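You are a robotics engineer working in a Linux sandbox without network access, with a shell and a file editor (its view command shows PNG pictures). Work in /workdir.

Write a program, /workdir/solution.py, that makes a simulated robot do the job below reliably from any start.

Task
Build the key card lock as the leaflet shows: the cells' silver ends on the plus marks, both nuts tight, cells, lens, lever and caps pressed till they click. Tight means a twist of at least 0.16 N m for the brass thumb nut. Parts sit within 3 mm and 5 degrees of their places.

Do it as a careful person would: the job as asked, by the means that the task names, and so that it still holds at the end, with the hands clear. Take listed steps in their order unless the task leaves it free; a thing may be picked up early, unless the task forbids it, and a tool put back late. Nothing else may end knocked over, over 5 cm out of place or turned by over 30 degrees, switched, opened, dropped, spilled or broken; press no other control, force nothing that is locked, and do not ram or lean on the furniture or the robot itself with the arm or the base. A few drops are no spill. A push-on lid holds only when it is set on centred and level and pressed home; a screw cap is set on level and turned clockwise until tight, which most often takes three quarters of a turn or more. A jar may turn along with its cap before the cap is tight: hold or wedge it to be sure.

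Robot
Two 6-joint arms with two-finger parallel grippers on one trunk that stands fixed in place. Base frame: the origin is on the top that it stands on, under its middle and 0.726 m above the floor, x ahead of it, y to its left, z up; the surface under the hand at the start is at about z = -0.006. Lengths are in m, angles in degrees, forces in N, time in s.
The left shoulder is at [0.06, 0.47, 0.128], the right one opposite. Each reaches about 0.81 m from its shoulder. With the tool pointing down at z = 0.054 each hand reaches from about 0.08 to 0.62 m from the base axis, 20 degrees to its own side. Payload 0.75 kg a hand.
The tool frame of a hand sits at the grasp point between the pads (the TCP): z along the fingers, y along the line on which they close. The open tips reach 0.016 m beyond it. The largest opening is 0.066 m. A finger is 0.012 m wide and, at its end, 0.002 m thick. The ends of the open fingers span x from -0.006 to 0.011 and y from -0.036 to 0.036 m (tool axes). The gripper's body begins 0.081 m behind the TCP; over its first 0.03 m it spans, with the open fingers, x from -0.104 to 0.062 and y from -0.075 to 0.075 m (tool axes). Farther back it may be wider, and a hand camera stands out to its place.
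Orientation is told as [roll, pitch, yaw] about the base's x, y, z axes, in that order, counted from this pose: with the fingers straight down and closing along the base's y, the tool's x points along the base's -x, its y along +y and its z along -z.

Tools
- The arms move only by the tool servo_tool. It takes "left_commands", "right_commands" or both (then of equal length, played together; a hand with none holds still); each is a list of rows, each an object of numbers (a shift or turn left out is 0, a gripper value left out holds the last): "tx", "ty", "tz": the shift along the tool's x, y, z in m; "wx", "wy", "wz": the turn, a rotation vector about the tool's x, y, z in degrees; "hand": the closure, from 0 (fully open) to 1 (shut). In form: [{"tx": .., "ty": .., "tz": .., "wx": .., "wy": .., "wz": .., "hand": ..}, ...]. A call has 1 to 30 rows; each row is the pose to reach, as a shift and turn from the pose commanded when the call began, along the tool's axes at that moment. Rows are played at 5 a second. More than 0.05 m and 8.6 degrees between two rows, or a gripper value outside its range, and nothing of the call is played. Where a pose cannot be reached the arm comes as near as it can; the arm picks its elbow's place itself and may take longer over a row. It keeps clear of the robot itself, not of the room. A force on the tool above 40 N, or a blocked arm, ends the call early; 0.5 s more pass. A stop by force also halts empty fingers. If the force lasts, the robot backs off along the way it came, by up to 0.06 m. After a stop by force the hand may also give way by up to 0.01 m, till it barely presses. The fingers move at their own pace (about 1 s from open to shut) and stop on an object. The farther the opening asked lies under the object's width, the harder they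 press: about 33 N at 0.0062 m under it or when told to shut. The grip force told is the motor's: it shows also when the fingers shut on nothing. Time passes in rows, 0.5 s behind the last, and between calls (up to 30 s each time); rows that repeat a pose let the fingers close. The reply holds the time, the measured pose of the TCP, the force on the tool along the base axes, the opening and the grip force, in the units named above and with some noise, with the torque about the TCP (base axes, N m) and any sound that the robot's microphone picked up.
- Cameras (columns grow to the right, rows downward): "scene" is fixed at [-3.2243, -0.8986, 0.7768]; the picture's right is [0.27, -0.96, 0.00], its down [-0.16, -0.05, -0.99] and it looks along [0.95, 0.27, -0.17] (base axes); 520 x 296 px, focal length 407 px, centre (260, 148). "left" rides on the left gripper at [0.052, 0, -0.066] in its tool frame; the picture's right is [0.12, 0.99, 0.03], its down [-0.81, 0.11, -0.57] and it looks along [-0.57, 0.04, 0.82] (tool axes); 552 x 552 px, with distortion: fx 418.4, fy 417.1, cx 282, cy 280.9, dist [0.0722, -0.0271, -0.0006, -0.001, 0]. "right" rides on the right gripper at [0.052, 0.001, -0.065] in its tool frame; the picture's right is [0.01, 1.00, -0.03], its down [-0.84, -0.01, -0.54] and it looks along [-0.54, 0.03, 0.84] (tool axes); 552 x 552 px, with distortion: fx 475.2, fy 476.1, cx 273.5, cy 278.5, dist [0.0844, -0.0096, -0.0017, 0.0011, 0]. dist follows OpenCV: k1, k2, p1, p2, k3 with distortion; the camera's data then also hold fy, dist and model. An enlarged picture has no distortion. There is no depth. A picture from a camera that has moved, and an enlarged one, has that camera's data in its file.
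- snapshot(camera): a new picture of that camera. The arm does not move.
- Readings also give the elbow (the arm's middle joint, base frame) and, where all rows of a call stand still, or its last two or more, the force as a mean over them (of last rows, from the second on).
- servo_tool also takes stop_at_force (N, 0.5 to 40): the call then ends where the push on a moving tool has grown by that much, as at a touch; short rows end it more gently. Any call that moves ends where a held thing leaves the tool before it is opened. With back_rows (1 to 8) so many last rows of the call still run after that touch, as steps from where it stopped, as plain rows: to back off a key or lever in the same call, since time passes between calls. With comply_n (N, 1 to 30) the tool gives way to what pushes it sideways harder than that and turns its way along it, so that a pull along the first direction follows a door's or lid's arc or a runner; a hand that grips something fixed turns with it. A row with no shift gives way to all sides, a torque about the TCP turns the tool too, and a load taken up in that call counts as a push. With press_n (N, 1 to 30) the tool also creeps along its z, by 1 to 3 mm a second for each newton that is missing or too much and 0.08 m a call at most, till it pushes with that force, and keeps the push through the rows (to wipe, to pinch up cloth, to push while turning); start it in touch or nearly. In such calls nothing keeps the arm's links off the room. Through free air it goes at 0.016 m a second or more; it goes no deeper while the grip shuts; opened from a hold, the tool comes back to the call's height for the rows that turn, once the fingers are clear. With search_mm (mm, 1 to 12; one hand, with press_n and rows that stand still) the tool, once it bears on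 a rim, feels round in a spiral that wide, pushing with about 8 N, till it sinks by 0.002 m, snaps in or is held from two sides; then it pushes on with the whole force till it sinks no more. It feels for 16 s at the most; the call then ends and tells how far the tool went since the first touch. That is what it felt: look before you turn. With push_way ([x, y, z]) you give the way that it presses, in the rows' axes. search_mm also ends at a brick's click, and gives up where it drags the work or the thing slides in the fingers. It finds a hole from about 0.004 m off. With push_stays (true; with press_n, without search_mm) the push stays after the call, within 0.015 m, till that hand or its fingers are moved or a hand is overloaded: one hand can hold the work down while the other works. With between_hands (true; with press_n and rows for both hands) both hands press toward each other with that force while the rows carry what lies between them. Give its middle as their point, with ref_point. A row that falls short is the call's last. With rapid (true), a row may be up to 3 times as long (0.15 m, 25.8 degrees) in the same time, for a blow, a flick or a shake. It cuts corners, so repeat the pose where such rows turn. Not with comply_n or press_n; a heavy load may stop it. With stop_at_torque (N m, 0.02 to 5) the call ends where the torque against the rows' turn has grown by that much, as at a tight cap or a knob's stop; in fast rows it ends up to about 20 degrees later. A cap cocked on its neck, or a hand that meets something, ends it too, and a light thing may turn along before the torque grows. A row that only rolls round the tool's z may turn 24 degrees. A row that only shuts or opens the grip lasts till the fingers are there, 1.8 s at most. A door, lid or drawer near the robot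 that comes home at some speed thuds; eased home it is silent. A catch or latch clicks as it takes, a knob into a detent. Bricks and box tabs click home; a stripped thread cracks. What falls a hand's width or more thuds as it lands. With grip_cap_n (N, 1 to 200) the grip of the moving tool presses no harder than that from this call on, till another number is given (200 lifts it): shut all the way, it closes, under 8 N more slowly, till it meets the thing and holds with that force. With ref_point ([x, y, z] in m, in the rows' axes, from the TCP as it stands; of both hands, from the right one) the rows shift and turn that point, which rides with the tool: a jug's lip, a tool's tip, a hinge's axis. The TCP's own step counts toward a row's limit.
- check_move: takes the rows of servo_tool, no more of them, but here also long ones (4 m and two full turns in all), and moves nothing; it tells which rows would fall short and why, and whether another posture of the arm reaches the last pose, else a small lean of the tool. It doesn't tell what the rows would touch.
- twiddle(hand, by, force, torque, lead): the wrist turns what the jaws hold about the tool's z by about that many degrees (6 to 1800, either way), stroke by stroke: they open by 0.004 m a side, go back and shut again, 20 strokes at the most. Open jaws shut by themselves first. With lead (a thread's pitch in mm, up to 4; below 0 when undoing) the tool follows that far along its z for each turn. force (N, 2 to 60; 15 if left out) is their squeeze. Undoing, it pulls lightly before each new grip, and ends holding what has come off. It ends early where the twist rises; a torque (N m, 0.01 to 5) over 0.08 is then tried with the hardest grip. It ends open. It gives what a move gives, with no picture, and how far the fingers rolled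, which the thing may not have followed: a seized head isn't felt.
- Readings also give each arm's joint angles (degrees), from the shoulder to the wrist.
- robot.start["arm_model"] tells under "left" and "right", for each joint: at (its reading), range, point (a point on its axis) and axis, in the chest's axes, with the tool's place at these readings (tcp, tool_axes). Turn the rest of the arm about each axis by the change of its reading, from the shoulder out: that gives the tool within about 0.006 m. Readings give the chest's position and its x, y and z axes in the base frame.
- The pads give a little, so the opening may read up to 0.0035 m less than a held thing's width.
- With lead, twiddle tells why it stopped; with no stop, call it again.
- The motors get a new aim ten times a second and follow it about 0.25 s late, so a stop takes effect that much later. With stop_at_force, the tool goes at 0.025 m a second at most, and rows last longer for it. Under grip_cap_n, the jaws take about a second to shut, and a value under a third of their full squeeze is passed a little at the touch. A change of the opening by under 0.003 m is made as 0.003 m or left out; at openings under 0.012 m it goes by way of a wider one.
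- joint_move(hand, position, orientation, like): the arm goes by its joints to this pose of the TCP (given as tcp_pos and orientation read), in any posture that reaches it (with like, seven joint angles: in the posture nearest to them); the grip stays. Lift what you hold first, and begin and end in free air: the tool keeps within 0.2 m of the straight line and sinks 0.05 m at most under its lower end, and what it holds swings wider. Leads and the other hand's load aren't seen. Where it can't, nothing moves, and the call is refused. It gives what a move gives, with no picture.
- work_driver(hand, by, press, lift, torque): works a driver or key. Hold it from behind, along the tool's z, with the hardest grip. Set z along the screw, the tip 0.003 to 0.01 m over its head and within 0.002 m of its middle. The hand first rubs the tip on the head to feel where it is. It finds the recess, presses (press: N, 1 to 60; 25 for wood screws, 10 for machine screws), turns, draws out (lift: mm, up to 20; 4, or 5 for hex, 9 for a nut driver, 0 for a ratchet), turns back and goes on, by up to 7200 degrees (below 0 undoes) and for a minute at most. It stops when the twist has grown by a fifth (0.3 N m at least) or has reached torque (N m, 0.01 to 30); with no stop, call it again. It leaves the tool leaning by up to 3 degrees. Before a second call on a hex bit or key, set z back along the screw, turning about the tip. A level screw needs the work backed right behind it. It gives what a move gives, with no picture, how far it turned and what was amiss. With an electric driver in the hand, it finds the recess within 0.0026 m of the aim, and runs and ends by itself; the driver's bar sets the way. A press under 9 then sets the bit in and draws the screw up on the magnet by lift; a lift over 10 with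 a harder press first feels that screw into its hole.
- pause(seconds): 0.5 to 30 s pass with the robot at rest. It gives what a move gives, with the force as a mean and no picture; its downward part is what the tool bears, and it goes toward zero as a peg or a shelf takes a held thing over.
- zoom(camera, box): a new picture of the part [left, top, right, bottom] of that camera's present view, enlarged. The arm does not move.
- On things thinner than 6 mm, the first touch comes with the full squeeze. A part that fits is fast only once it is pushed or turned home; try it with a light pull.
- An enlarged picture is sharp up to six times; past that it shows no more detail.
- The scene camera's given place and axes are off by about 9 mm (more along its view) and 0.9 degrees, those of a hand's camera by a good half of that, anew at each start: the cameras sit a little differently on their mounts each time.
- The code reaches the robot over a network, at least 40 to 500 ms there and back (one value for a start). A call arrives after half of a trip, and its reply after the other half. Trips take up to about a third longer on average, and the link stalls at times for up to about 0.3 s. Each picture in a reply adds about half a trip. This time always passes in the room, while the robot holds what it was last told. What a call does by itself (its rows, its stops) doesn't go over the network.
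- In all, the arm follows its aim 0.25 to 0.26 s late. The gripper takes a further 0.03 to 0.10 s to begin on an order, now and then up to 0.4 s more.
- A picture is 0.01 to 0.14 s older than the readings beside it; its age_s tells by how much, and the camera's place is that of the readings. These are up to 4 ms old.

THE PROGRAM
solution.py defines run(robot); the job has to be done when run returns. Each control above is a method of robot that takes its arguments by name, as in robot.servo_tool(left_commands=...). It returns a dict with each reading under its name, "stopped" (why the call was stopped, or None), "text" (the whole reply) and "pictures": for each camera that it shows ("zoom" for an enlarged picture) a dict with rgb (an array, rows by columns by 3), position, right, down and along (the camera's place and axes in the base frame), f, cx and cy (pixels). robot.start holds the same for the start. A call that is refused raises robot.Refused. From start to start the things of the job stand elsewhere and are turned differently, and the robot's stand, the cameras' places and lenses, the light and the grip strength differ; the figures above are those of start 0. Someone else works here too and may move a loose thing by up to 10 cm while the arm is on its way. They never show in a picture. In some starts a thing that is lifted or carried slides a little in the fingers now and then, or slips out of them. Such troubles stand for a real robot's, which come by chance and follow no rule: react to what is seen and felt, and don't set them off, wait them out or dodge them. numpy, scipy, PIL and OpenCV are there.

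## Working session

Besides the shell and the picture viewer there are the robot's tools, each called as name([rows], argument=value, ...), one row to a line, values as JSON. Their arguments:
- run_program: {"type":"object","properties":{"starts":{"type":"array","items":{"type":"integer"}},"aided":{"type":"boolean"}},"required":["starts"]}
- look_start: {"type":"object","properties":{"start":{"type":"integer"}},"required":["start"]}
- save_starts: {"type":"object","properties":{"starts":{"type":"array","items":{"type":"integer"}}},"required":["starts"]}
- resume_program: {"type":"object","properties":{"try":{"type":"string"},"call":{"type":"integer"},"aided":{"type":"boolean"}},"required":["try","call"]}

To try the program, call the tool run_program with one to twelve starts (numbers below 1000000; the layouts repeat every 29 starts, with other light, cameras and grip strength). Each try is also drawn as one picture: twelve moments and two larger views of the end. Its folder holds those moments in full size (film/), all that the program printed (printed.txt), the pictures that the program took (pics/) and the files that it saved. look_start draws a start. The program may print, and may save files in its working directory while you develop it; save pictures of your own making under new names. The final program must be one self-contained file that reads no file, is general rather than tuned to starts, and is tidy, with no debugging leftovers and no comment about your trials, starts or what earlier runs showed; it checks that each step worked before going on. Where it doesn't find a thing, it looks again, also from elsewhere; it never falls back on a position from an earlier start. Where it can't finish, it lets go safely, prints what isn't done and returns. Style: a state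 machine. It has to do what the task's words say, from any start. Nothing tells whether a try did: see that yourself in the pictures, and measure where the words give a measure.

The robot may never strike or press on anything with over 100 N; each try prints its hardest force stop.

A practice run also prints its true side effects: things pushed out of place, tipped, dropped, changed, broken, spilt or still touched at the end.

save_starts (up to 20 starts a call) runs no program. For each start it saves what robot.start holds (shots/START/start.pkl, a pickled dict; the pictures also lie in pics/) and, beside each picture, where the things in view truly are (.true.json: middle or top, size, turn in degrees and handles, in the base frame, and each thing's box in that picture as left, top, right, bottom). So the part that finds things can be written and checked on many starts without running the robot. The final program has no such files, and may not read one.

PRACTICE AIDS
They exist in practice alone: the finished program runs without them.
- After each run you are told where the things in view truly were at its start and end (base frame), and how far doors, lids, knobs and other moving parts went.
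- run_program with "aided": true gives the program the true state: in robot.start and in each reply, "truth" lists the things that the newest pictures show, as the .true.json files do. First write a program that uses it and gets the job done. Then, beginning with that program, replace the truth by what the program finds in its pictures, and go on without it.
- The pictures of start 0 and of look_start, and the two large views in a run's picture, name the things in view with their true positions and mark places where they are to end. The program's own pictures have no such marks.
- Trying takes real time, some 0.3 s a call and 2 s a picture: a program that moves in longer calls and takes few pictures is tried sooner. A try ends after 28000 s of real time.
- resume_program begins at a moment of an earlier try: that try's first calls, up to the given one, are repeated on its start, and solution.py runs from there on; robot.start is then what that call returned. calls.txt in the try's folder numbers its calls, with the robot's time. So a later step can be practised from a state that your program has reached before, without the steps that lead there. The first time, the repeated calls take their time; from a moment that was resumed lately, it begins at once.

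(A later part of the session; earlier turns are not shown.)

```bash
cd /workdir; cat src/80_job.py
```

```text
# ---------------------------------------------------------------- the job

class State(enum.Enum):
    FIND_LOCK, CALIBRATE, SURVEY, CHOOSE, SEARCH, SIGHT, INSPECT, PICK = range(8)
    SET_DOWN, FIT, TIGHTEN, CHECK, PRESS, RECOVER, FINISH, DONE = range(8, 16)


# Views of the lock: place along it, distance, and the tool's yaw, pitch and roll.
LOCK_VIEWS = ((110, 255, 0, 10, 0), (120, 195, -75, 0, 0), (90, 225, -130, 25, 0), (80, 185, -20, 25, -20),
              (110, 215, 60, 5, -15), (120, 175, 10, -10, 10), (50, 165, -30, 0, 0))
SURVEY_POINTS = ((40, 170), (130, 20), (380, 60), (280, 230), (530, 260), (560, 450), (380, 560), (150, 600),
                 (300, 400), (130, 320))
MOST_SETBACKS = 12
ROUGHLY, CLOSELY = spread(2, 1.5, 0.3, 0.4), spread(0.3, 0.3, 0.1, 0.1)


class Job:
    """The state machine. Each state is a method that returns the next state."""

    def __init__(self, robot):
        self.robot = robot
        self.arms = [Arm(robot, name) for name in ("left", "right")]
        self.calibration = self.scene = self.seat = self.move = self.held = None
        self.views, self.leads = [], []
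        self.setbacks = self.detours = self.searches = 0

    def run(self, state=State.FIND_LOCK):
        while state is not State.DONE:
            note(state, self)
            try:
                state = getattr(self, state.name.lower())()
            except (Setback, self.robot.Refused) as setback:
                note("SETBACK", setback)
                self.setbacks += 1
                state = State.RECOVER if self.setbacks <= MOST_SETBACKS else State.FINISH

    # Getting about.

    def load(self):
        """Points of the held part in the tool's frame."""
        if self.held is None:
            return np.zeros((0, 3))
        shape = self.move.thing.kind.shape
        return apply(self.held, np.r_[shape.points[::10], shape.core[:20]])

    def park(self, arm):
        self.travel(arm, tool_pose((250, 440 * arm.side, 230), 0))

    def use(self, arm):
        """Makes this the working arm, with the other one out of its way."""
        if arm is not self.arm:
            self.park(self.arm)
            self.arm = arm

    def travel(self, arm, T):
        q = arm.reach(T)
        for here in plan_route(self.scene, arm, q, self.load()[:None if arm is self.arm else 0]) if self.scene else [q]:
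            arm.swing(here)

    def visit(self, arm, poses):
        """A picture from the first of the poses that the arm can take with room to spare, or None."""
        for T in poses:
            q = arm.joints_for(T)
            if q is not None and q[2] > 12 * DEG and not (self.scene and self.cramped(arm, q)):
                self.travel(arm, T)
                return arm.look()
        return None

    def cramped(self, arm, q):
        return room_cost(self.scene, arm.balls(q, WIDEST) + (0, 0, 0, 12)) > 2

    def look_at(self, point, distance, turned=0.0):
        """A picture of a place on the table, by the nearer arm if it can."""
        for arm in sorted(self.arms, key=lambda arm: norm(arm.shoulder - point)):
            poses = [arm.gaze(point, part * distance, arm.bearing(point) + turned + arm.side * yaw * DEG, pitch * DEG)
                     for part in (1, 0.85, 1.3) for yaw in (0, 60, -60, 110, -110) for pitch in (10, 0, 22, -12, -25)]
            poses = [T for T in poses if posture_cost(arm, T) < 12]
            if poses:
                self.use(arm)
                if arm.gap < 55:
                    arm.fingers(WIDEST)
                if view := self.visit(arm, poses):
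                    return view
        return None

    # Getting to know the arms and the table.

    def find_lock(self):
        """Each arm looks at the middle of the table."""
        shape, self.views, self.calibration = lock_shape(), [], None
        for arm in self.arms:
            self.park(arm)
        for arm in self.arms[::-1]:
            self.use(arm)
            for x, y in ((270, 20), (240, 100 * arm.side), (330, 60 * arm.side)):
                view = self.visit(arm, [arm.gaze((x, y, 0), far, 0, 22 * DEG, -24 * DEG * arm.side) for far in (440, 400)])
                if view is None:
                    continue
                arm.register(view, 25)
                fits = []
                for z in (5, 25, 45):
                    poses = [inv(view.camera) @ pose(rot(Z * yaw * DEG), (x, y, z)) for yaw in range(-126, -53, 3)]
                    fits += [view.fit(shape, view.slid(T, offset), spread(20, 20, 4, 5), 16)
                             for _, T, offset in view.search(shape, poses, 200, 8, 3, most=400)]
                fit = max(fits, key=lambda fit: fit.score)
                note("  lock", fit.score)
                if fit.score > 0.38:
                    T = view.camera @ fit.T
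                    self.calibration = self.calibration or Calibration(self.arms, pose(rot(Z * yaw_of(T)), (*T[:2, 3], 26)))
                    self.calibration.add(arm, fit, view.q)
                    self.calibration.refine()
                    self.views.append((arm, view))
                    break
            else:
                raise Setback("the lock is not in sight")
        return State.CALIBRATE

    def calibrate(self):
        """Each arm looks at the lock from many sides and at its own fingers."""
        known, shape = self.calibration, lock_shape()
        for arm in self.arms:
            self.use(arm)
            s, sightings = arm.side, 0
            for x, distance, yaw, pitch, roll in LOCK_VIEWS:
                view = self.visit(arm, [arm.gaze(apply(known.lock, (-s * (x + more), 0, 10)), distance,
                                                 s * yaw * DEG, pitch * DEG, s * roll * DEG) for more in (0, 30, 60)])
                if view is None:
                    continue
                arm.register(view, 20)
                T = inv(view.camera) @ known.lock
                T[:3, 3] /= known.scale
                poses = [shift(z=z) @ turn(Z * a * DEG) @ T for a in (-2, 0, 2) for z in (-8, 0, 8)]
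                fit = max((view.fit(shape, view.swung(T, offset), spread(10, 10, 3, 3))
                           for _, T, offset in view.search(shape, poses, 60, most=300)), key=lambda fit: fit.score)
                note("  lock", fit.score, known.scale)
                if fit.score > 0.33:
                    known.add(arm, fit, view.q)
                    self.views.append((arm, view))
                    sightings += 1
            if sightings < 4:
                raise Setback("the lock was seen too seldom")
            self.travel(arm, tool_pose((330, s * 330, 200), 0))
            for gap in (42, 58):
                arm.fingers(gap)
                self.sight_fingers(arm)
        known.refine()
        for arm, view in self.views:
            arm.register(view)
        note("  calibration", known.values)
        self.scene = Scene(known.lock, known.scale, [self.bay_turn(bay) for bay in BAYS])
        return State.SURVEY

    def sight_fingers(self, arm):
        view, shape = arm.look(), finger_shape(arm.gap)
        view.blocked[:] = 0
        found = view.search(shape, [shift(z=z) @ inv(arm.mount) for z in (-6, -3, 0, 3, 6)], 30, keep=4)
        fit = max((view.fit(shape, shift(*offset / view.focal * 85) @ T, spread(4, 4, 1, 1)) for _, T, offset in found),
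                  key=lambda fit: fit.score)
        note("  fingers", fit.score, twist_of(arm.mount @ fit.T) / spread(1, 1, 1, 1))
        if fit.score > 0.55:
            self.calibration.add(arm, fit)

    def bay_turn(self, bay):
        """How a cell is turned in this bay, by which end has the red plus mark."""
        patch = np.array(list(itertools.product(np.linspace(-3, 3, 7), np.linspace(-3, 3, 7), [2.3]))) + (*bay, 0)
        ends = [apply(self.calibration.lock, self.calibration.scale * (patch + x * X)) for x in (13.7, -13.7)]
        redder = sum(np.subtract(*(np.percentile(view.colours(end)[:, 0], 85) for end in ends))
                     for _, view in self.views if view.sees(np.vstack(ends)).all())
        note("  bay", redder)
        return 0.0 if redder >= 0 else np.pi

    def survey(self):
        """Looks over the whole table."""
        scene, views = self.scene, []
        scene.find_leaflet([view for _, view in self.views])
        for arm in self.arms[::-1]:
            self.use(arm)
            arm.fingers(WIDEST)
            point = apply(scene.lock, (0, 240, 60))
            views.append(self.visit(arm, [arm.gaze(point, far, -arm.side * yaw * DEG, -15 * DEG)
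                                          for far in (520, 470) for yaw in (22, 35, 48)]))
            views += [self.look_at(np.array([x, arm.side * y, scene.table]), 360) for x, y in SURVEY_POINTS]
        views = [view for view in views if view]
        overviews = [view for _, view in self.views[:2]]
        scene.find_leaflet(views + overviews)
        scene.find_cartons(views)
        scene.find_cover(overviews + views[:1], scene.lock @ shift(y=140), 100)
        for view in views:
            scene.scan(view)
        self.views = []
        return State.CHOOSE

    # Finding and fetching the next part.

    def choose(self):
        """Takes the next seat in the leaflet's order and plans the carry of a part for it."""
        seat = next((seat for seat in self.scene.seats if not seat.done), None)
        if seat is None:
            return State.FINISH
        if seat is not self.seat:
            self.seat, self.leads = seat, []
            self.setbacks = self.detours = self.searches = 0
        if seat.found is not None:
            return State.CHECK
        self.move = Move()
        for thing in self.scene.named(seat.kind.name):
            doubt = 150 * max(0.58 - thing.score, 0)
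            if doubt + 4 < self.move.cost:
                move = plan_move(self.scene, self.arms, thing, seat, 14 + 8 * self.detours)
                move.cost += doubt
                self.move = min(self.move, move, key=price)
        note("  plan", seat.kind.name, self.move)
        if self.move.arm is None:
            return State.SEARCH
        return State.SIGHT if self.move.seat and seat.kind.name == "cover" else State.INSPECT

    def sight(self):
        """The held cover will fill the picture, so the empty hand sights the lock from where it will put it."""
        arm = self.move.arm
        self.use(arm)
        tool = shift(z=self.seat.depth) @ self.move.target.T @ self.move.grip.T
        self.travel(arm, shift(z=40) @ tool)
        arm.glide(shift(z=5) @ tool, gap=WIDEST)
        self.sighted = self.locate(arm.look(), self.scene.lock, ROUGHLY, 12)
        return State.INSPECT

    def search(self):
        """Looks where the part may have gone, then closely at doubtful things, then over the table from other sides."""
        scene, kind = self.scene, self.seat.kind
        if not self.leads:
            self.searches += 1
            if self.searches > 3:
                return State.FINISH
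            doubtful = [thing for thing in scene.things if thing.kind.scattered and not thing.sure]
            doubtful.sort(key=lambda thing: kind not in thing.guesses)
            aside = 40 * (self.searches - 1) * np.array([-1, (-1) ** self.searches, 0])
            self.leads = [(thing.place, 220) for thing in doubtful] + [
                (np.array([x, side * y, scene.table]) + aside, 310) for side in (1, -1) for x, y in SURVEY_POINTS]
        point, distance = self.leads.pop(0)
        view = self.look_at(point, distance, (0, 35, -35, 70)[self.searches] * DEG)
        if view:
            scene.scan(view)
            if kind.name == "cover":
                scene.find_cover([view], pose(scene.lock[:3, :3], point), 200)
        return State.CHOOSE

    def lose(self, *places):
        """Forgets the part that was being fetched and notes where to look for it."""
        self.held = None
        self.scene.things = [thing for thing in self.scene.things if thing is not self.move.thing]
        around = [places[-1] + 90 * way for way in (X, Y, -X, -Y)]
        self.leads = [(np.array([*place[:2], self.scene.table]), 300) for place in [*places, *around]]

    def inspect(self):
        """Takes a close look at the part from above its grip, and goes on if the plan still holds."""
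        scene, move = self.scene, self.move
        arm, thing, kind = move.arm, move.thing, move.thing.kind
        self.use(arm)
        self.travel(arm, self.backed(move.source.T @ move.grip.T, HOVER))
        if arm.gap < max(45, move.source.gap - 2):
            arm.fingers(max(50, move.source.gap))
        view = arm.look()
        if kind.name == "cover":
            score, thing.T = view.track(kind.shape, thing.T, thing.T, spread(4, 1.5, 0.4, 1), scene.assembly(), 30)
            seen = score > 0.35
        else:
            scene.scan(view, thing)
            seen = thing in scene.things
        if not seen:
            self.lose(thing.place)
            raise Setback(f"the {kind.name} is not where it was")
        T = kind.nearest(thing.T, move.source.T)
        moved = twist_of(inv(move.source.T) @ T)
        note("  seen", thing.kind.name, thing.score, moved / spread(1, 1, 1, 1))
        if thing.kind is kind and norm(moved[:3]) < 20 and norm(moved[3:]) < 20 * DEG:
            hold = Station(scene, thing, T).room(arm, move.grip, T)
            if hold.cost + posture_cost(arm, T @ move.grip.T) < 1.3 * move.source.cost + 8:
                move.source = hold
                return State.PICK
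        raise Setback(f"the {kind.name} needs another grip")

    @staticmethod
    def backed(tool, height):
        """The tool's pose on its way down to a grip; a rolled tool comes in along its fingers at the last."""
        sideways = tool[:3, 1] * tool[2, 1] * min(height, 18)
        return shift(*height * Z - sideways) @ tool

    def pick(self):
        """Grips the part, lifts it, and sees how it lies in the fingers."""
        move, arm = self.move, self.arm
        thing, kind, grip = move.thing, move.thing.kind, move.grip
        arm.glide(self.backed(move.source.T @ grip.T, 22), gap=move.source.gap)
        view = arm.look()
        sigma = spread(2, 1, 0.5, 0.5 if kind.name == "cover" else 2)
        score, T = view.track(kind.shape, move.source.T, level(thing.T), sigma, self.scene.screens(view, thing.place, 25, thing))
        note("  close", score, twist_of(inv(move.source.T) @ T) / spread(1, 1, 1, 1))
        if score < 0.25:
            raise Setback(f"the {kind.name} has moved")
        thing.T, tool = T, T @ grip.T
        arm.approach(tool, PAD, move.source.gap - grip.width < 12 or kind.name == "nut")
        arm.fingers(0)
        self.held = inv(arm.tool) @ T
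        note("  gripped", arm.gap, grip.width, twist_of(self.held @ grip.T) / spread(1, 1, 1, 1), arm.force)
        self.held = squeezed(self.held, grip)
        if not grip.width - 5 < arm.gap < grip.width + 4:
            self.held = None
            arm.fingers(move.source.gap)
            raise Setback(f"the fingers missed the {kind.name}")
        self.scene.things.remove(thing)
        self.trail = [thing.place]
        arm.rise(48)
        self.watch_load(arm.look())
        return State.FIT if move.seat else State.SET_DOWN

    def watch_load(self, view):
        """Makes sure that the part is still held, and notes how."""
        kind, arm = self.move.thing.kind, self.arm
        self.trail.append(arm.tool[:3, 3])
        if arm.gap < self.move.grip.width - 5:
            raise Setback(f"the {kind.name} slipped out")
        sigma = np.array([1.5, 0.4, 1.0, 0.7 * DEG, 2.5 * DEG, 2.5 * DEG])
        score, T = view.track(kind.shape, arm.tool @ self.held, arm.tool @ shift(*PAD), sigma, reach=25)
        held = kind.nearest(inv(arm.tool) @ T, self.held)
        note("  held", score, arm.gap, twist_of(held @ self.move.grip.T) / spread(1, 1, 1, 1))
        if score > 0.25:
            self.held = held

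    def let_go(self):
        self.held = None
        self.arm.fingers(self.move.target.gap)

    def set_down(self):
        """Puts the part on the table, to take it again in another way."""
        move, arm = self.move, self.arm
        T = move.target.T
        self.travel(arm, shift(z=40) @ T @ inv(self.held))
        self.watch_load(arm.look())
        tool = T @ inv(self.held)
        arm.glide(shift(z=3) @ tool)
        arm.land(PAD, apply(tool, PAD)[2] - 1, 1.0)
        note("  down", twist_of(inv(tool) @ arm.tool) / spread(1, 1, 1, 1), arm.force)
        move.thing.T, move.thing.guesses = T, {move.thing.kind: (0.7, T)}
        self.scene.things.append(move.thing)
        self.let_go()
        arm.glide(self.backed(arm.tool, 18))
        arm.rise(35)
        self.detours += 1
        return State.CHOOSE

    # Fitting it.

    def locate(self, view, lock, sigma, reach=0):
        """The lock's pose and the seat's as this picture shows them."""
        scene, seat = self.scene, self.seat
        screens = [] if self.held is None else [(seat.kind.shape, self.arm.tool @ self.held)]
        score, lock = view.track(scene.built(seat), lock, lock @ seat.T, sigma, screens, reach)
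        if score < 0.25:
            raise Setback("the lock is not seen as expected")
        shape, found, meant = (seat.host.kind.shape, seat.host.found, seat.host.T) if seat.host else (scene.body, *[np.eye(4)] * 2)
        screens += [(other, lock @ inv(scene.lock) @ T) for other, T in scene.assembly(seat) if other is not shape]
        fine, host = view.track(shape, lock @ found, lock @ seat.T, spread(0.6, 0.2, 0.1, 0.2), screens)
        mouth = seat.T[:3, 3] + seat.depth * Z
        aside = apply(host @ inv(meant), mouth) - apply(lock, mouth)
        note("  located", score, fine, apply(lock, mouth) - apply(scene.lock, mouth), aside)
        return lock, shift(*aside[:2] * (fine > 0.25)) @ lock @ seat.T

    def fit(self):
        """Lines the part up over its seat by sight, lowers it and pushes it home."""
        arm, seat = self.arm, self.seat
        likeness, blind = inv(self.scene.lock @ seat.T) @ self.move.target.T, seat.kind.name == "cover"
        above = shift(z=seat.depth + (42 if blind else 28)) @ self.move.target.T @ inv(self.held)
        self.travel(arm, above if blind or posture_cost(arm, above @ shift(-25)) > 8 else above @ shift(-25))
        view = arm.look()
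        self.watch_load(view)
        lock, goal = self.sighted if blind else self.locate(view, self.scene.lock, ROUGHLY, 12)
        for attempt in range(4):
            arm.glide(shift(z=seat.depth + 5) @ goal @ likeness @ inv(self.held))
            view = arm.look()
            self.watch_load(view)
            lock, goal = self.sighted if blind else self.locate(view, lock, CLOSELY)
            tool, point = goal @ likeness @ inv(self.held), self.held[:3, 3]
            arm.trim(shift(z=seat.depth) @ tool, point, 0.35, (0.12 if blind else 0.7) * DEG if len(seat.kind.yaws(1)) > 1 else np.inf)
            arm.sounds = ""
            arm.land(point, goal[2, 3] + seat.depth - 1, 1.0)
            if self.push_home(tool, point):
                break
            arm.relax()
        else:
            raise Setback(f"the {seat.kind.name} does not enter its seat")
        arm.relax()
        seat.found = seat.T
        if seat.fastening == "thread":
            return State.TIGHTEN
        self.let_go()
        return State.CHECK

    def push_home(self, tool, point):
        """Pushes the held part down while shaking it; tells whether it went into its seat."""
        arm, seat = self.arm, self.seat
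        force, last, most = 2.0, np.inf, {"click": 32, "thread": 3, "": 10}[seat.fastening]
        while True:
            miss = apply(arm.tool, point) - apply(tool, point)
            note("  push", force, miss, rotvec(arm.tool @ inv(tool)) / DEG, arm.force, arm.gap)
            if "snap" in arm.sounds or (miss[2] < 1 and seat.fastening != "click"):
                return True
            force = force + 2 + force / 3 if last - miss[2] < 1 else force if last - miss[2] < 2 else 2.0
            if force > most:
                return miss[2] < min(seat.depth - 2, 6) or seat.fastening == "thread"
            last = miss[2]
            shake = [DEG * np.array([0, 0, 0, 0.5 * np.cos(a), 0.6 * np.sin(a), 0.6 * np.cos(1.7 * a)])
                     for a in np.arange(6) * 1.3] * (force > 2)
            arm.bear(shift(z=max(miss[2] - (2 if force > 2 else 5), -0.5)) @ tool, point, force, shake)

    def tighten(self):
        """Turns the nut till it is tight."""
        arm = self.arm
        self.held = None
        for _ in range(4):
            reply = self.robot.twiddle(hand=arm.name, by=1800, force=20, torque=0.25, lead=1.0)
            arm.settle(reply, None)
            note("  twiddle", reply["stopped"], reply["text"][:400], inv(self.scene.lock @ self.seat.T)[:3] @ arm.tool[:, 3])
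            if reply["stopped"]:
                break
        return State.CHECK

    def check(self):
        """Lifts the hand off and measures how the part sits."""
        arm, seat, kind = self.arm, self.seat, self.seat.kind
        arm.rise(45)
        view = arm.look()
        lock, _ = self.locate(view, self.scene.lock, ROUGHLY, 12)
        screens = [(shape, lock @ inv(self.scene.lock) @ T) for shape, T in self.scene.assembly(seat)]
        tried = [view.track(kind.shape, lock @ shift(z=z) @ seat.T, lock @ seat.T, spread(1, 2, 2, 3), screens)
                 for z in np.linspace(0, seat.depth, 4)]
        score, T = max(tried, key=first)
        seat.found = kind.nearest(inv(lock) @ T, seat.T)
        note("  sits", kind.name, score, twist_of(inv(seat.T) @ seat.found) / spread(1, 1, 1, 1))
        seat.done = True
        return State.CHOOSE

    # Trouble, and the end.

    def recover(self):
        """Gets the arm into free air and picks the job up again."""
        arm = self.arm
        if self.scene is None:
            return State.FIND_LOCK
        if arm.tool[2, 3] < 130:
            arm.rise(30)
        if self.held is not None:
            if arm.gap > self.move.grip.width - 5:
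                return State.FIT if self.move.seat else State.SET_DOWN
            self.lose(self.trail[-2], (self.trail[-2] + arm.tool[:3, 3]) / 2, arm.tool[:3, 3])
        return State.SURVEY if self.views else State.CHOOSE

    def finish(self):
        """Clears the hands and tells what is left undone."""
        self.held = None
        self.park(self.arm)
        undone = [seat.kind.name for seat in self.scene.seats if not seat.done] if self.scene else ["all parts"]
        print(f"Not fitted: {', '.join(undone)}." if undone else "The lock is built.")
        return State.DONE


def run(robot):
    cv2.setNumThreads(1)
    Job(robot).run()
```

```bash
cd /workdir; cat src/00_head.py src/10_geometry.py src/20_shape.py src/30_view.py
```

```text
"""Builds the key card lock. Lengths are in mm and angles in radians, except at the robot's interface."""
import enum
import functools
import itertools
import operator
from dataclasses import dataclass, field

import cv2
import numpy as np
from scipy.optimize import least_squares, linear_sum_assignment
from scipy.spatial.transform import Rotation

# ---------------------------------------------------------------- geometry

DEG, TURN = np.pi / 180, 2 * np.pi
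X, Y, Z = np.eye(3)
norm = np.linalg.norm
first, price = operator.itemgetter(0), operator.attrgetter("cost")


def unit(v):
    return v / np.maximum(norm(v, axis=-1, keepdims=True), 1e-12)


def wrap(angle, period=TURN):
    return (angle + period / 2) % period - period / 2


def rot(vector):
    return cv2.Rodrigues(np.asarray(vector, float))[0]


def rotvec(R):
    return Rotation.from_matrix(R[:3, :3]).as_rotvec()


def pose(R=None, p=(0, 0, 0)):
    T = np.eye(4)
    if R is not None:
        T[:3, :3] = R
    T[:3, 3] = p
    return T


def shift(x=0.0, y=0.0, z=0.0):
    return pose(p=(x, y, z))


def turn(vector, about=(0, 0, 0)):
    R = rot(vector)
    return pose(R, about - R @ np.asarray(about, float))


def inv(T):
    return pose(T[:3, :3].T, -T[:3, :3].T @ T[:3, 3])


def apply(T, points):
    return np.asarray(points, float) @ T[:3, :3].T + T[:3, 3]


def step(twist):
    """The pose given by a shift and a rotation vector."""
    return pose(rot(twist[3:]), twist[:3])


def twist_of(T):
    return np.r_[T[:3, 3], rotvec(T)]


def adjoint(T):
    """Carries a small shift and turn from the frame T into the frame that T is given in."""
    R = T[:3, :3]
    return np.block([[R, np.cross(T[:3, 3], R.T).T], [0 * R, R]])


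def yaw_of(T):
    return np.arctan2(T[1, 0], T[0, 0])


def tilt_of(T):
    return np.arccos(np.clip(T[2, 2], -1, 1))


def spread(xy, z, tilt, yaw):
    """Standard deviations of a pose, given in mm and degrees."""
    return np.array([xy, xy, z, tilt * DEG, tilt * DEG, yaw * DEG])


def leeway(T, frame, sigma):
    """The covariance of the pose T in its own frame, from deviations given in another frame."""
    carry = adjoint(inv(T) @ frame)
    return carry @ np.diag(np.square(sigma)) @ carry.T


def level(T):
    """The frame with the base's axes at the place of T."""
    return shift(*T[:3, 3])


# ---------------------------------------------------------------- shapes

ALONG_X = pose(rot(Y * np.pi / 2))
ALONG_Y = pose(rot(-X * np.pi / 2))


class Shape:
    """A thing's edges, and the boxes and tubes that hide them."""

    def __init__(self, pitch=1.5):
        self.pitch = pitch
        self.points = np.zeros((0, 3))
        self.tangents = np.zeros((0, 3))
        self.radii = np.zeros(0)
        self.boxes = []
        self.tubes = []

    def _add(self, points, tangents, radius=0.0):
        self.points = np.vstack([self.points, points])
        self.tangents = np.vstack([self.tangents, np.broadcast_to(tangents, points.shape)])
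        self.radii = np.r_[self.radii, np.broadcast_to(radius, len(points))]
        return self

    def line(self, a, b, radius=0.0):
        """A straight edge; with a radius, one outline of the cylinder round it."""
        a, b = np.array(a, float), np.array(b, float)
        count = max(1, int(norm(b - a) / self.pitch + 0.37))
        return self._add(a + np.outer((np.arange(count) + 0.5) / count, b - a), unit(b - a), radius)

    def rect(self, x0, x1, y0, y1, z):
        corners = [(x0, y0, z), (x1, y0, z), (x1, y1, z), (x0, y1, z)]
        for k in range(4):
            self.line(corners[k - 1], corners[k])
        return self

    def circle(self, radius, z, at=np.eye(4), gap=0.0):
        count = max(8, int(2 * np.pi * radius / self.pitch))
        a = (np.pi - gap) * (2 * (np.arange(count) + 0.5) / count - 1)
        points = np.c_[radius * np.cos(a), radius * np.sin(a), np.full(count, z)]
        return self._add(apply(at, points), np.c_[-np.sin(a), np.cos(a), 0 * a] @ at[:3, :3].T)

    def box(self, x0, x1, y0, y1, z0, z1, edges="tsb"):
        """A solid box with its top, side and bottom edges."""
        self.boxes.append((np.eye(4), np.array([x0, y0, z0]), np.array([x1, y1, z1])))
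        if "t" in edges:
            self.rect(x0, x1, y0, y1, z1)
        if "b" in edges:
            self.rect(x0, x1, y0, y1, z0)
        if "s" in edges:
            for x, y in itertools.product((x0, x1), (y0, y1)):
                self.line((x, y, z0), (x, y, z1))
        return self

    def tube(self, radius, z0, z1, bore=0.0, at=np.eye(4), edges="tsb", gap=0.0):
        """A solid or bored cylinder with its top, side and bottom edges."""
        self.tubes.append((inv(at), radius, bore, z0, z1))
        if "t" in edges:
            self.circle(radius, z1, at, gap)
        if "b" in edges:
            self.circle(radius, z0, at, gap)
        if "s" in edges:
            for side in (-1, 1):
                self.line(apply(at, (0, 0, z0)), apply(at, (0, 0, z1)), side * radius)
        return self

    def join(self, other, T=np.eye(4), edges=True):
        back = inv(T)
        self.boxes += [(frame @ back, *rest) for frame, *rest in other.boxes]
        self.tubes += [(frame @ back, *rest) for frame, *rest in other.tubes]
        if edges:
            self._add(apply(T, other.points), other.tangents @ T[:3, :3].T, other.radii)
        return self

    def scaled(self, k):
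        other = Shape(self.pitch)._add(self.points * k, self.tangents, self.radii * k)
        other.boxes, other.tubes = ([(pose(frame[:3, :3], frame[:3, 3] * k), *(size * k for size in sizes))
                                     for frame, *sizes in solids] for solids in (self.boxes, self.tubes))
        return other

    def outline(self, eye):
        """The edge points as they lie when seen from the eye."""
        toward = eye - self.points
        toward -= self.tangents * np.sum(toward * self.tangents, 1, keepdims=True)
        cos = np.minimum(np.abs(self.radii) / np.maximum(norm(toward, axis=1), 1e-6), 1)
        toward = unit(toward)
        return (self.points + toward * (np.abs(self.radii) * cos)[:, None]
                + np.cross(self.tangents, toward) * (self.radii * np.sqrt(1 - cos ** 2))[:, None])

    def hides(self, points, eye, grow=-0.15):
        """Which points have one of the solids between them and the eye."""
        hidden = np.zeros(len(points), bool)
        for frame, low, high in self.boxes:
            p = apply(frame, points)
            d = apply(frame, eye) - p + 1e-9
            a, b = (low - grow - p) / d, (high + grow - p) / d
            hidden |= np.maximum(np.minimum(a, b).max(1), 0) < np.minimum(np.maximum(a, b).min(1), 1)
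        for frame, radius, bore, z0, z1 in self.tubes:
            p = apply(frame, points)
            d = apply(frame, eye) - p + 1e-9
            a, b = (z0 - grow - p[:, 2]) / d[:, 2], (z1 + grow - p[:, 2]) / d[:, 2]
            t0, t1 = np.maximum(np.minimum(a, b), 0), np.minimum(np.maximum(a, b), 1)
            p, d = p[:, :2], d[:, :2]
            nearest = np.clip(-np.sum(p * d, 1) / np.sum(d * d, 1), t0, t1)
            r0, r1, least = (norm(p + d * t[:, None], axis=1) for t in (t0, t1, nearest))
            hidden |= (t0 < t1) & (least < radius + grow) & (np.maximum(r0, r1) > bore - grow)
        return hidden

    def distance(self, points):
        """How far each point is from the nearest solid."""
        least = np.full(len(points), 1e4)
        for frame, low, high in self.boxes:
            p = apply(frame, points)
            out = np.maximum(low - p, p - high)
            least = np.minimum(least, norm(np.maximum(out, 0), axis=1) + np.minimum(out.max(1), 0))
        for frame, radius, bore, z0, z1 in self.tubes:
            p = apply(frame, points)
            r = norm(p[:, :2], axis=1)
            out = np.c_[np.maximum(r - radius, bore - r) if bore else r - radius,
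                        np.maximum(z0 - p[:, 2], p[:, 2] - z1)]
            least = np.minimum(least, norm(np.maximum(out, 0), axis=1) + np.minimum(out.max(1), 0))
        return least

    def corners(self):
        """The corners of boxes round all solids."""
        spans = self.boxes + [(frame, (-r, -r, z0), (r, r, z1)) for frame, r, _, z0, z1 in self.tubes]
        return np.vstack([apply(inv(frame), list(itertools.product(*zip(low, high)))) for frame, low, high in spans])

    def bounds(self):
        return self.corners.min(0), self.corners.max(0)

    def core(self):
        """Points spread through the solids."""
        points = np.random.default_rng(0).uniform(*self.bounds, (6000, 3))
        return points[self.distance(points) < -1.5][:150]


# ---------------------------------------------------------------- pictures

@dataclass
class Fit:
    """A shape's pose in the camera's frame, how sharply the picture fixes it, and the share of edges found."""
    T: np.ndarray
    information: np.ndarray
    score: float
    count: int


class View:
    """One picture of a hand camera, and the fitting of shapes to its edges."""

    DIRECTIONS = 8

    def __init__(self, picture):
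        self.rgb = np.asarray(picture["rgb"], np.uint8)
        self.height, self.width = self.rgb.shape[:2]
        self.focal = np.array([picture["f"], picture.get("fy", picture["f"])])
        self.centre = np.array([picture["cx"], picture["cy"]]) - 0.5
        self.dist = np.array(picture.get("dist", np.zeros(5)), float)
        self.blocked = np.zeros((self.height, self.width), np.uint8)
        self.log = cv2.GaussianBlur(np.log(self.rgb.astype(np.float32) + 25), (0, 0), 0.8)
        gx, gy = (cv2.Scharr(self.log, cv2.CV_32F, *order, scale=1 / 32) for order in ((1, 0), (0, 1)))
        self.tensor = np.dstack([np.einsum("ijk,ijk->ij", a, b) for a, b in ((gx, gx), (gx, gy), (gy, gy))])
        self.faint = max(0.012, 2.0 * float(np.sqrt(np.median(self.tensor[::4, ::4, ::2].sum(2)))))
        self._responses = {}

    def project(self, points):
        x, y = (points[..., k] / np.maximum(points[..., 2], 1.0) for k in (0, 1))
        k1, k2, p1, p2, _ = self.dist
        r2 = np.minimum(x * x + y * y, 1.5)
        gain = 1 + r2 * (k1 + k2 * r2)
        return np.stack([x * gain + 2 * p1 * x * y + p2 * (r2 + 2 * x * x),
                         y * gain + 2 * p2 * x * y + p1 * (r2 + 2 * y * y)], -1) * self.focal + self.centre

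    def rays(self, pixels):
        pixels = np.asarray(pixels, float)
        rays = np.concatenate([(pixels - self.centre) / self.focal, np.ones(pixels.shape[:-1] + (1,))], -1)
        for _ in range(4):
            rays[..., :2] += (pixels - self.project(rays)) / self.focal
        return rays

    def shows(self, points, margin=4):
        """Which points, given in the camera's frame, are in the picture and not behind a finger."""
        u, v = np.moveaxis(self.project(points), -1, 0)
        inside = ((points[..., 2] > 20) & (u > margin) & (v > margin)
                  & (u < self.width - 1 - margin) & (v < self.height - 1 - margin))
        inside[inside] = self.blocked[v[inside].astype(int), u[inside].astype(int)] == 0
        return inside

    def edges(self, shape, T, screens=()):
        """The indices and places of the shape's visible edge points; screens are (shape, pose) pairs in the way."""
        eye = inv(T)[:3, 3]
        points = shape.outline(eye)
        index = np.flatnonzero(self.shows(apply(T, points)))
        index = index[~shape.hides(points[index], eye)]
        for screen, at in screens:
            back = inv(at)
            index = index[~screen.hides(apply(back @ T, points[index]), back[:3, 3], grow=1.0)]
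        return index, points[index]

    def normals(self, T, points, tangents):
        pixels = self.project(apply(T, points))
        along = unit(self.project(apply(T, points + 0.1 * tangents)) - pixels)
        return pixels, np.c_[-along[:, 1], along[:, 0]]

    def peaks(self, pixels, normals, reach):
        """Offsets and strengths of the edges that cross each normal within reach pixels."""
        offsets = np.arange(-reach - 1, reach + 1.1, 0.5 if reach < 6 else 1.0, dtype=np.float32)
        at = (pixels[:, None] + normals[:, None] * offsets[:, None]).astype(np.float32)
        xx, xy, yy = np.moveaxis(cv2.remap(self.tensor, at, None, cv2.INTER_CUBIC), -1, 0)
        nx, ny = normals[:, :1].astype(np.float32), normals[:, 1:].astype(np.float32)
        across = np.maximum(xx * nx * nx + 2 * xy * nx * ny + yy * ny * ny, 1e-12)
        aligned = np.clip(across / np.maximum(xx + yy, 1e-12), 0, 1)[:, 1:-1]
        g = np.sqrt(across)
        before, here, after = g[:, :-2], g[:, 1:-1], g[:, 2:]
        free = cv2.remap(self.blocked, at, None, cv2.INTER_NEAREST)[:, 1:-1] == 0
        peak = (here > before) & (here >= after) & (here > 0.6 * self.faint) & free
        strength = peak * aligned ** 4 * here ** 2 / (here ** 2 + (1.5 * self.faint) ** 2)
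        fine = 0.5 * (before - after) / np.minimum(before - 2 * here + after, -1e-9) * peak
        where = offsets[1:-1] + fine * (offsets[1] - offsets[0])
        best = np.argsort(-strength, 1)[:, :4]
        return np.take_along_axis(where, best, 1), np.take_along_axis(strength, best, 1)

    def jacobian(self, T, points, normals):
        """How a shift and turn of the shape in its own frame moves each edge along its normal."""
        p = apply(T, points)
        n = normals * self.focal / p[:, 2:]
        pull = np.c_[n, -np.sum(n * p[:, :2], 1) / p[:, 2]] @ T[:3, :3]
        return np.c_[pull, np.cross(points, pull)]

    def fit(self, shape, T, sigma, reach=10, screens=(), prior=None):
        """Refines the pose T. It is held to the prior pose with deviations sigma in the shape's own frame."""
        prior = T if prior is None else prior
        stiffness = np.diag(sigma ** -2.0) if sigma.ndim == 1 else np.linalg.inv(sigma)
        for radius in [r for r in (24, 16, 10, 6) if r <= reach] + [4, 3]:
            if radius > 3:
                index, points = self.edges(shape, T, screens)
            if len(index) < 12:
                return Fit(T, np.zeros((6, 6)), 0.0, 0)
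            pixels, normals = self.normals(T, points, shape.tangents[index])
            where, strength = self.peaks(pixels, normals, radius)
            J = self.jacobian(T, points, normals)
            off, move = twist_of(inv(prior) @ T), np.zeros(6)
            for width in np.geomspace(radius / 2, max(radius / 6, 0.7), 5):
                vote = strength * np.exp(-0.5 * ((where - (J @ move)[:, None]) / width) ** 2)
                total = vote.sum(1)
                target = (vote * where).sum(1) / (total + 1e-9)
                weight = total / (total + 0.3) / (1 + width) ** 2
                information = (J.T * weight) @ J
                move = np.linalg.solve(information + stiffness, J.T @ (weight * target) - stiffness @ off)
            T = T @ step(move)
        found = (strength * np.exp(-0.5 * (where - (J @ move)[:, None]) ** 2)).max(1)
        shown, expected = (np.linalg.det((normals.T * w) @ normals + 3 * np.mean(w) * np.eye(2)) for w in (found, 1))
        return Fit(T, information, float(np.sqrt(max(shown, 0) / expected)), len(index))

    def responses(self, cell):
        """Per edge direction, a coarse map of where such edges are, less what is common round about."""
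        if cell not in self._responses:
            xx, xy, yy = np.moveaxis(cv2.resize(self.tensor, None, fx=0.5, fy=0.5, interpolation=cv2.INTER_AREA), -1, 0)
            free = self.blocked[:2 * len(xx):2, :2 * xx.shape[1]:2] == 0
            maps = []
            for a in np.arange(self.DIRECTIONS) * np.pi / self.DIRECTIONS:
                c, s = float(np.cos(a)), float(np.sin(a))
                across = xx * (c * c) + xy * (2 * c * s) + yy * (s * s)
                aligned = np.square(np.square(across / (xx + yy + 1e-12)))
                response = free * np.square(aligned) * across / (across + (2 * self.faint) ** 2)
                k = cell // 2
                response = cv2.GaussianBlur(cv2.dilate(response, np.ones((k, k)))[k // 2::k, k // 2::k], (0, 0), 0.6)
                maps.append(response - 0.7 * cv2.blur(response, (9, 9)))
            self._responses[cell] = np.array(maps)
        return self._responses[cell]

    def search(self, shape, poses, reach, cell=4, keep=3, screens=(), most=160):
        """Slides the shape over the picture from each pose; returns the best (score, pose, pixel shift) triples."""
        span = int(reach / cell) + 1
        maps = np.pad(self.responses(cell), ((0, 0), (span, span + 1), (span, span + 1)))
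        windows = np.lib.stride_tricks.sliding_window_view(maps, (2 * span + 1,) * 2, (1, 2))
        found = []
        for T in poses:
            index, points = self.edges(shape, T, screens)
            if len(index) < 12:
                continue
            some = np.linspace(0, len(index) - 1, min(most, len(index))).astype(int)
            pixels, normals = self.normals(T, points[some], shape.tangents[index[some]])
            direction = np.round(np.arctan2(normals[:, 1], normals[:, 0]) / np.pi * self.DIRECTIONS).astype(int)
            u, v = ((pixels + 0.5) // cell).astype(int).T
            score = windows[direction % self.DIRECTIONS, v, u].mean(0) * len(index) ** 0.25
            rows, columns = np.nonzero(score == cv2.dilate(score, np.ones((3, 3))))
            for k in np.argsort(-score[rows, columns])[:keep]:
                found.append((float(score[rows[k], columns[k]]), T, cell * np.array([columns[k] - span, rows[k] - span])))
        return sorted(found, key=lambda item: -item[0])[:keep]

    def slid(self, T, offset, anchor=(0, 0, 0), normal=Z):
        """The pose T moved in its own plane, so that the anchor point moves by offset pixels."""
        point, normal = apply(T, anchor), T[:3, :3] @ normal
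        ray = self.rays(self.project(point) + offset)
        return shift(*(ray * (point @ normal) / (ray @ normal) - point)) @ T

    def swung(self, T, offset):
        """The pose T as it would be with the camera turned so that the picture moves by offset pixels."""
        return turn(np.array([-offset[1], offset[0], 0]) / self.focal[0] / 1.1) @ T

    # From here on, poses and points are given in the base frame.

    def local(self, screens):
        return [(shape, inv(self.camera) @ T) for shape, T in screens]

    def sees(self, points, screens=(), grow=0.0):
        seen = self.shows(apply(inv(self.camera), points))
        for shape, T in screens:
            back = inv(T)
            seen[seen] = ~shape.hides(apply(back, points[seen]), apply(back, self.camera[:3, 3]), grow)
        return seen

    def colours(self, points):
        """Red over green, blue over green and brightness at the points, as logarithms."""
        u, v = np.clip(self.project(apply(inv(self.camera), points)) + 0.5, 0, (self.width - 1, self.height - 1)).T
        r, g, b = self.log[v.astype(int), u.astype(int)].T
        return np.c_[r - g, b - g, (r + g + b) / 3]

    def agreement(self, shape, T):
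        """The share of the shape's edges that the picture shows at about this pose."""
        T = inv(self.camera) @ T
        index, points = self.edges(shape, T)
        if len(index) < 12:
            return 0.0
        where, strength = self.peaks(*self.normals(T, points, shape.tangents[index]), 3)
        return float((strength * np.exp(-0.2 * where ** 2)).max(1).mean())

    def find(self, shape, poses, reach, sigma, screens=(), cell=4, keep=3):
        """Scores and poses, best first, of a shape that lies within reach pixels of one of the poses, at their height."""
        screens, found = self.local(screens), [(0.0, poses[0])]
        for _, T, offset in self.search(shape, inv(self.camera) @ np.array(poses), reach, cell, keep, screens, 45 * cell):
            T = self.slid(T, offset, normal=(self.camera @ T)[2, :3])
            there = self.camera @ T
            fit = self.fit(shape, T, leeway(there, level(there), sigma), 16 if cell > 4 else 2200 / T[2, 3], screens)
            found.append((fit.score, self.camera @ fit.T))
        return sorted(found, key=first, reverse=True)[:keep]

    def track(self, shape, T, frame, sigma, screens=(), reach=0):
        """Refines a pose whose deviations are known in a frame, also trying places within reach pixels."""
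        covariance, screens, prior = leeway(T, frame, sigma), self.local(screens), inv(self.camera) @ T
        starts = [prior]
        if reach:
            depth = apply(prior, shape.points.mean(0))[2]
            starts += [shift(*offset / self.focal * depth) @ prior
                       for _, _, offset in self.search(shape, [prior], reach, 4, 2, screens)]
        fit = max((self.fit(shape, start, covariance, 10, screens, prior) for start in starts), key=lambda fit: fit.score)
        return fit.score, self.camera @ fit.T
```

```bash
cd /workdir; cat src/40_lock.py src/45_parts.py src/55_kit.py
```

```text
# ---------------------------------------------------------------- the kit
# The lock's frame lies on the middle of its plate: x runs from the cells to the lever, z is up.
# A part's frame lies on its underside and has the lock's axes once the part is fitted.

TABLE_Z = -32.8
STUD_X, HUB_X, KEY_X, MOTOR_X, BOARD_X = 162.5, 82.5, 122.5, 40.5, -1.5
BAYS = [(x, y) for x in (-119.5, -61.5) for y in (16.0, -16.0)]


def bay_shape():
    """The print on the floor of a cell's bay; its plus mark is at +x."""
    s = Shape(2.0)
    for k in (-1, 1):
        s.line((-22.2, 5 * k, 2.3), (19.3, 5 * k, 2.3)).line((19.3, 5 * k, 2.3), (19.3, 2 * k, 2.3))
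        s.line((19.3, 2 * k, 2.3), (22.1, 2 * k, 2.3))
        for j in (-1, 1):
            corner = (13.7 + 0.7 * j, 0.7 * k, 2.3)
            s.line(corner, (13.7 + 3.8 * j, 0.7 * k, 2.3)).line(corner, (13.7 + 0.7 * j, 3.8 * k, 2.3))
    for x, half in ((-22.2, 5), (8.1, 5), (22.1, 2)):
        s.line((x, -half, 2.3), (x, half, 2.3))
    return s


def body_shape():
    """The block with the bare lock plate on it."""
    s = Shape(3.0).box(-196, 196, -47.6, 47.6, TABLE_Z, -3.5).box(-172, 172, -25.9, 25.9, -3.5, 0, "t")
    s.box(-148.5, -32.5, -26, 26, 0, 2.3, "")
    for x0, x1 in ((-148.5, -145.9), (-93.1, -87.9), (-35.1, -32.5)):
        s.box(x0, x1, -26, 26, 0, 12.5, "t")
    for x in (-148.5, -32.5):
        s.line((x, -26, 0), (x, 26, 0))
    for (x, y), dx, dy in itertools.product(BAYS, (-18, 18), (-8.8, 8.8)):
        s.box(x + dx - 2.9, x + dx + 2.9, y + dy - 1.2, y + dy + 1.2, 2.3, 8.7, "ts")
    s.pitch = 2.0
    for k in (-1, 1):
        s.tube(6, 0, 23.5, at=shift(k * STUD_X)).tube(3, 23.5, 38.4, at=shift(k * STUD_X), edges="ts")
        s.circle(4.9, -1.9, shift(k * 188.2))
        peg = shift(BOARD_X + k * 19, 17)
        s.tube(4.2, 0, 3.7, at=peg).tube(2, 3.7, 9.2, at=peg, edges="ts")
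    s.box(BOARD_X - 20, BOARD_X + 20, -21, -15, 0, 3.7)
    x0, x1, y = MOTOR_X - 13, MOTOR_X + 13, 24
    for inset, z in ((0, 0), (0, 6), (1.4, 6), (2.6, 4.75), (2.6, 0)):
        s.rect(x0 + inset, x1 - inset, inset - y, y - inset, z)
        if inset and z:
            for wall in ((x0, x0 + inset, -y, y), (x1 - inset, x1, -y, y), (x0, x1, -y, inset - y), (x0, x1, y - inset, y)):
                s.box(*wall, 0, z, "")
    for x, radius, bore, top, gap in ((HUB_X, 18, 12.9, 5.9, 0.3), (KEY_X, 12, 8.95, 7.8, 0)):
        at = shift(x)
        s.tube(radius, 0, top, bore + 1, at, gap=gap).tube(radius, 0, top - 1, bore, at, "")
        s.circle(bore + 1, top, at, gap).circle(bore, top - 1, at, gap).circle(bore, 0, at, gap)
    return s


def lock_shape(bay_turns=()):
    s = body_shape()
    for (x, y), yaw in zip(BAYS, bay_turns):
        s.join(bay_shape(), pose(rot(Z * yaw), (x, y, 0)))
    return s


def puck(radius, top, chamfer, base=0.4):
    return Shape().tube(radius, base, top - chamfer).tube(radius - chamfer, base, top, edges="t")


def ring_shape(radius, bore, top):
    s = Shape().tube(radius, 0.4, top, bore + 1).tube(radius - 1, 1, 10, bore, edges="")
    return s.circle(bore + 1, 11).circle(bore, 10).circle(bore, 1)


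def cell_shape():
    s = Shape().tube(6.95, -25.1, 23.9, at=ALONG_X).circle(6.95, 11, ALONG_X)
    return s.tube(2.4, 23.9, 25.2, at=ALONG_X, edges="ts")


def hub_shape():
    return Shape().tube(12.4, 0.5, 17.8).rect(-4.3, 4.3, -4.3, 4.3, 18).box(-24.1, -12.1, -2.6, 2.6, 0.2, 5.4)


def motor_shape():
    s = Shape().box(-9.85, 9.85, -20.9, -1.4, 0.3, 18.8).box(-10, 10, -1.4, 20.9, 0.3, 4.9)
    return s.tube(7, -1.4, 18.8, at=shift(z=11.6) @ ALONG_Y)


def board_shape():
    s = puck(10, 15, 1.5, 1.6).box(-25, 25, -22, 22, 0, 1.6, "tb")
    for k in (-1, 1):
        s.circle(2.45, 1.6, shift(19 * k, 17)).rect(17 * k, 23 * k, -20, -14, 2.1)
        for y in (-8, -3, 2, 7):
            s.rect(19.9 * k, 22.1 * k, y - 1.6, y + 1.6, 1.7)
    return s


def spindle_shape():
    return Shape().box(-4, 4, -4, 4, 1, 53).box(-3, 3, -3, 3, 0, 54, "t")


def cover_shape():
    s = Shape(3.0).box(-176.5, 176.5, -30, 30, 0, 29.5)
    s.pitch = 1.2
    for k in (-1, 1):
        s.circle(3.4, 29.5, shift(k * STUD_X)).circle(2.4, 29.5, shift(-36, 8 * k))
    for x, radius, bore in ((BOARD_X, 16, 11.7), (KEY_X, 9.1, 6.3)):
        s.join(puck(radius, 34.4, 1, 29.5).circle(bore, 34.4), shift(x))
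    return s.circle(6.2, 29.5, shift(HUB_X))


def lever_shape():
    s = Shape(2.0).tube(13.9, 0.5, 33.4).tube(10, 33.6, 38.4).rect(-4.8, 4.8, -4.8, 4.8, 0)
    return s.tube(6, -109, -13, at=shift(z=25.2) @ ALONG_Y, edges="s").tube(5.3, 2, 28, at=shift(y=-109), edges="sb")


def leaflet_shape():
    """The leaning leaflet with its panels' borders; its frame lies on the middle of its foot."""
    face = Shape(6.0).box(-203, 203, 0, 296, -4, 0, "t")
    for y in (8, 92, 176, 260):
        face.line((-194, y, 0), (194, y, 0))
    for x, y0, y1 in ((-97, 8, 260), (0, 92, 260), (97, 92, 260), (49, 8, 92)):
        face.line((x, y0, 0), (x, y1, 0))
    for y, depth in ((110, 160), (200, 90), (260, 40)):
        face.box(-203, 203, 0, y, -depth, -4, "")
    return Shape().join(face, turn(X * 60 * DEG))


def stand_shape():
    """The robot's own feet and camera pole, in the base frame."""
    s = Shape().tube(52, -15, 72, edges="").tube(26, 0, 700, at=turn(-Y * 7 * DEG), edges="")
    for y in (-470, 470):
        s.tube(92, -15, 14, at=shift(60, y), edges="").tube(72, 0, 95, at=shift(60, y), edges="")
        s.box(-150, 60, y - 75, y + 75, -15, 70, "")
    return s


# ---------------------------------------------------------------- parts and seats

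ALL_ROUND, ACROSS_Y, ACROSS_X = range(0, 360, 15), (0, 180), (90, 270)
LEANS = (0, 10, -10, 20, -20, 30, -30)


@dataclass(eq=False)
class Grip:
    """The tool's pose in a part's frame, the width it holds, how awkward it is, and whether it serves at a seat."""
    T: np.ndarray
    width: float
    cost: float
    fits: bool


@dataclass(eq=False)
class Kind:
    """A kind of part. Its colour is given against the table's, and it looks the same when turned by the period."""
    name: str
    shape: Shape
    colour: tuple
    clarity: float
    grips: list
    period: float = TURN
    rests: tuple = (np.eye(4),)
    axis: tuple = (0, 0, 1)
    patch: np.ndarray = None
    scattered: bool = True

    def yaws(self, pitch):
        """Turns about the vertical that make a difference."""
        return np.arange(0, self.period or TURN * (self.axis[2] == 0) or pitch, pitch)

    def likenesses(self):
        """The turns that leave the part as it is."""
        return [turn(np.multiply(self.axis, a)) for a in np.arange(0, TURN - 1e-6, self.period or 15 * DEG)]

    def nearest(self, T, other):
        """The likeness of the pose T that is turned most like the other pose."""
        angle = rotvec(inv(T) @ other) @ self.axis
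        return T @ turn(np.multiply(self.axis, angle - wrap(angle, self.period) if self.period else angle))


@dataclass(eq=False)
class Seat:
    """Where a part belongs in the lock, how far above that it first meets the seat, and what holds it there."""
    kind: Kind
    T: np.ndarray
    depth: float
    host: "Seat" = None
    fastening: str = ""
    found: np.ndarray = None
    done: bool = False


def squeezed(held, grip):
    """A part's pose in the tool's frame, once the shutting fingers have pushed it to their middle."""
    x, y, z = apply(held @ grip.T, PAD)
    return shift(y=-y) @ held


def make_kit(k):
    """The kinds of part of a kit that is k times the nominal size."""

    def grips(centre, width, yaws, leans=LEANS, rolls=(0,), pad=PAD, cost=0.0, fits=True):
        return [Grip(tool_pose(k * np.array(centre), yaw * DEG, lean * DEG, roll * DEG) @ shift(*-pad - Z * abs(lean) / 20),
                     k * width, cost, fits) for lean in leans for yaw in yaws for roll in rolls]

    def cap(name, radius, height, colour, clarity):
        return Kind(name, puck(radius, height, 1.5).circle(radius, 5.8), colour, clarity, grips(7 * Z, 2 * radius, [0]), 0,
                    patch=k * (height * Z + 6.5 * np.array([X, Y, 0 * X, -X, -Y])))

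    bar = (0, -28, 25.2)
    on_side = [shift(z=13.9 * k) @ turn(X * 4 * DEG) @ turn(Y * way * np.pi / 2) @ shift(z=-18 * k) for way in (-1, 1)]
    kinds = [
        Kind("cell", cell_shape(), (0.73, -0.51, -0.23), 0.52,
             grips(0 * Z, 13.9, ACROSS_Y) + grips(0 * Z, 50.3, ACROSS_X, [0], cost=8), 0, (shift(z=6.95 * k),), (1, 0, 0),
             k * np.linspace(-21 * X, -13 * X, 5)),
        Kind("hub", hub_shape(), (0.38, -0.71, -0.28), 0.68, grips(13 * Z, 24.8, ALL_ROUND)),
        Kind("motor", motor_shape(), (0.16, -0.13, 0.4), 0.6,
             grips((0, -9, 13), 19.7, ACROSS_X) + grips((0, -1, 12), 39.7, ACROSS_Y, cost=4)),
        Kind("board", board_shape(), (-0.46, -0.55, -0.57), 0.65, grips(9.5 * Z, 20, ALL_ROUND)),
        Kind("spring ring", ring_shape(19.9, 12.85, 10.9), (-0.16, 0.32, -0.3), 0.7, grips(7 * Z, 39.8, [0]), 0),
        Kind("coil", ring_shape(15.9, 10.35, 10.5), (0.69, -0.44, -0.58), 0.72, grips(7 * Z, 31.8, [0]), 0),
        Kind("key cylinder", Shape().tube(8.5, 0.5, 22.7).rect(-0.8, 0.8, -4.2, 4.2, 23), (0.31, -0.65, -0.23), 0.65,
             grips(16 * Z, 17, range(0, 180, 15)), np.pi),
        Kind("holder", Shape().tube(22, 0, 22), (0.36, -0.39, -0.17), 0.7, [], 0),
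        Kind("spindle", spindle_shape(), (0.16, -0.12, 0.0), 0.6, grips(42 * Z, 8, [0]), np.pi / 2, (),
             scattered=False),
        Kind("cover", cover_shape(), (0.35, -0.55, -0.15), 0.65, grips(17 * Z, 60, ACROSS_Y), scattered=False),
        Kind("nut", Shape().tube(11.8, 5, 14).tube(7, 0, 5, edges="").circle(3.15, 14), (0.4, -0.73, -0.22), 0.79,
             grips(9 * Z, 23.8, [0], [0], pad=9 * Z) + grips(9 * Z, 23.8, [0], LEANS[1:], fits=False), 0),
        Kind("lever", lever_shape(), (0.3, -0.5, -0.1), 0.52,
             grips(22 * Z, 27.8, (55, 70, 90, 110, 125, 235, 250, 270, 290, 305))
             + grips(bar, 12, ACROSS_X, LEANS, (90, -90), fits=False)
             + grips(bar, 14, ACROSS_X, (0, 15, -15), (45, -45, 52, -52), PAD + Z, fits=False),
             rests=(np.eye(4), *on_side)),
        cap("keyhole cap", 12, 12, (0.16, -0.11, 0.09), 0.56),
        cap("lens", 21, 13, (0.18, -0.12, -1.2), 0.65),
        cap("lever cap", 14, 12, (0.47, -0.24, -0.56), 0.66),
    ]
    for kind in kinds:
        kind.shape = kind.shape.scaled(k)
    return {kind.name: kind for kind in kinds}


def make_seats(kit, k, bay_turns):
    """The seats in the leaflet's order."""

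    def seat(name, x, z, depth, host=None, fastening="", y=0.0, yaw=0.0):
        return Seat(kit[name], pose(rot(Z * yaw), k * np.array([x, y, z])), k * depth, host, fastening)

    hub, board, cover = seat("hub", HUB_X, 0, 5.9), seat("board", BOARD_X, 3.7, 5.5), seat("cover", 0, -3.5, 32.5)
    spindle = seat("spindle", HUB_X, 2, 16, hub)
    lever = seat("lever", HUB_X, 27, 29, spindle, "click")
    return [*(seat("cell", x, 9.3, 9, None, "click", y, yaw) for (x, y), yaw in zip(BAYS, bay_turns)),
            hub, seat("motor", MOTOR_X, 0, 6), board,
            seat("spring ring", HUB_X, 5.9, 12, hub), seat("coil", BOARD_X, 5.3, 13.4, board),
            seat("key cylinder", KEY_X, 0, 7.8), spindle, cover,
            seat("nut", -STUD_X, 26, 12.4, None, "thread"), seat("nut", STUD_X, 26, 12.4, None, "thread"),
            lever, seat("keyhole cap", KEY_X, 26, 5, cover, "click"), seat("lens", BOARD_X, 26, 5, cover, "click"),
            seat("lever cap", HUB_X, 60.6, 5, lever, "click")]
```

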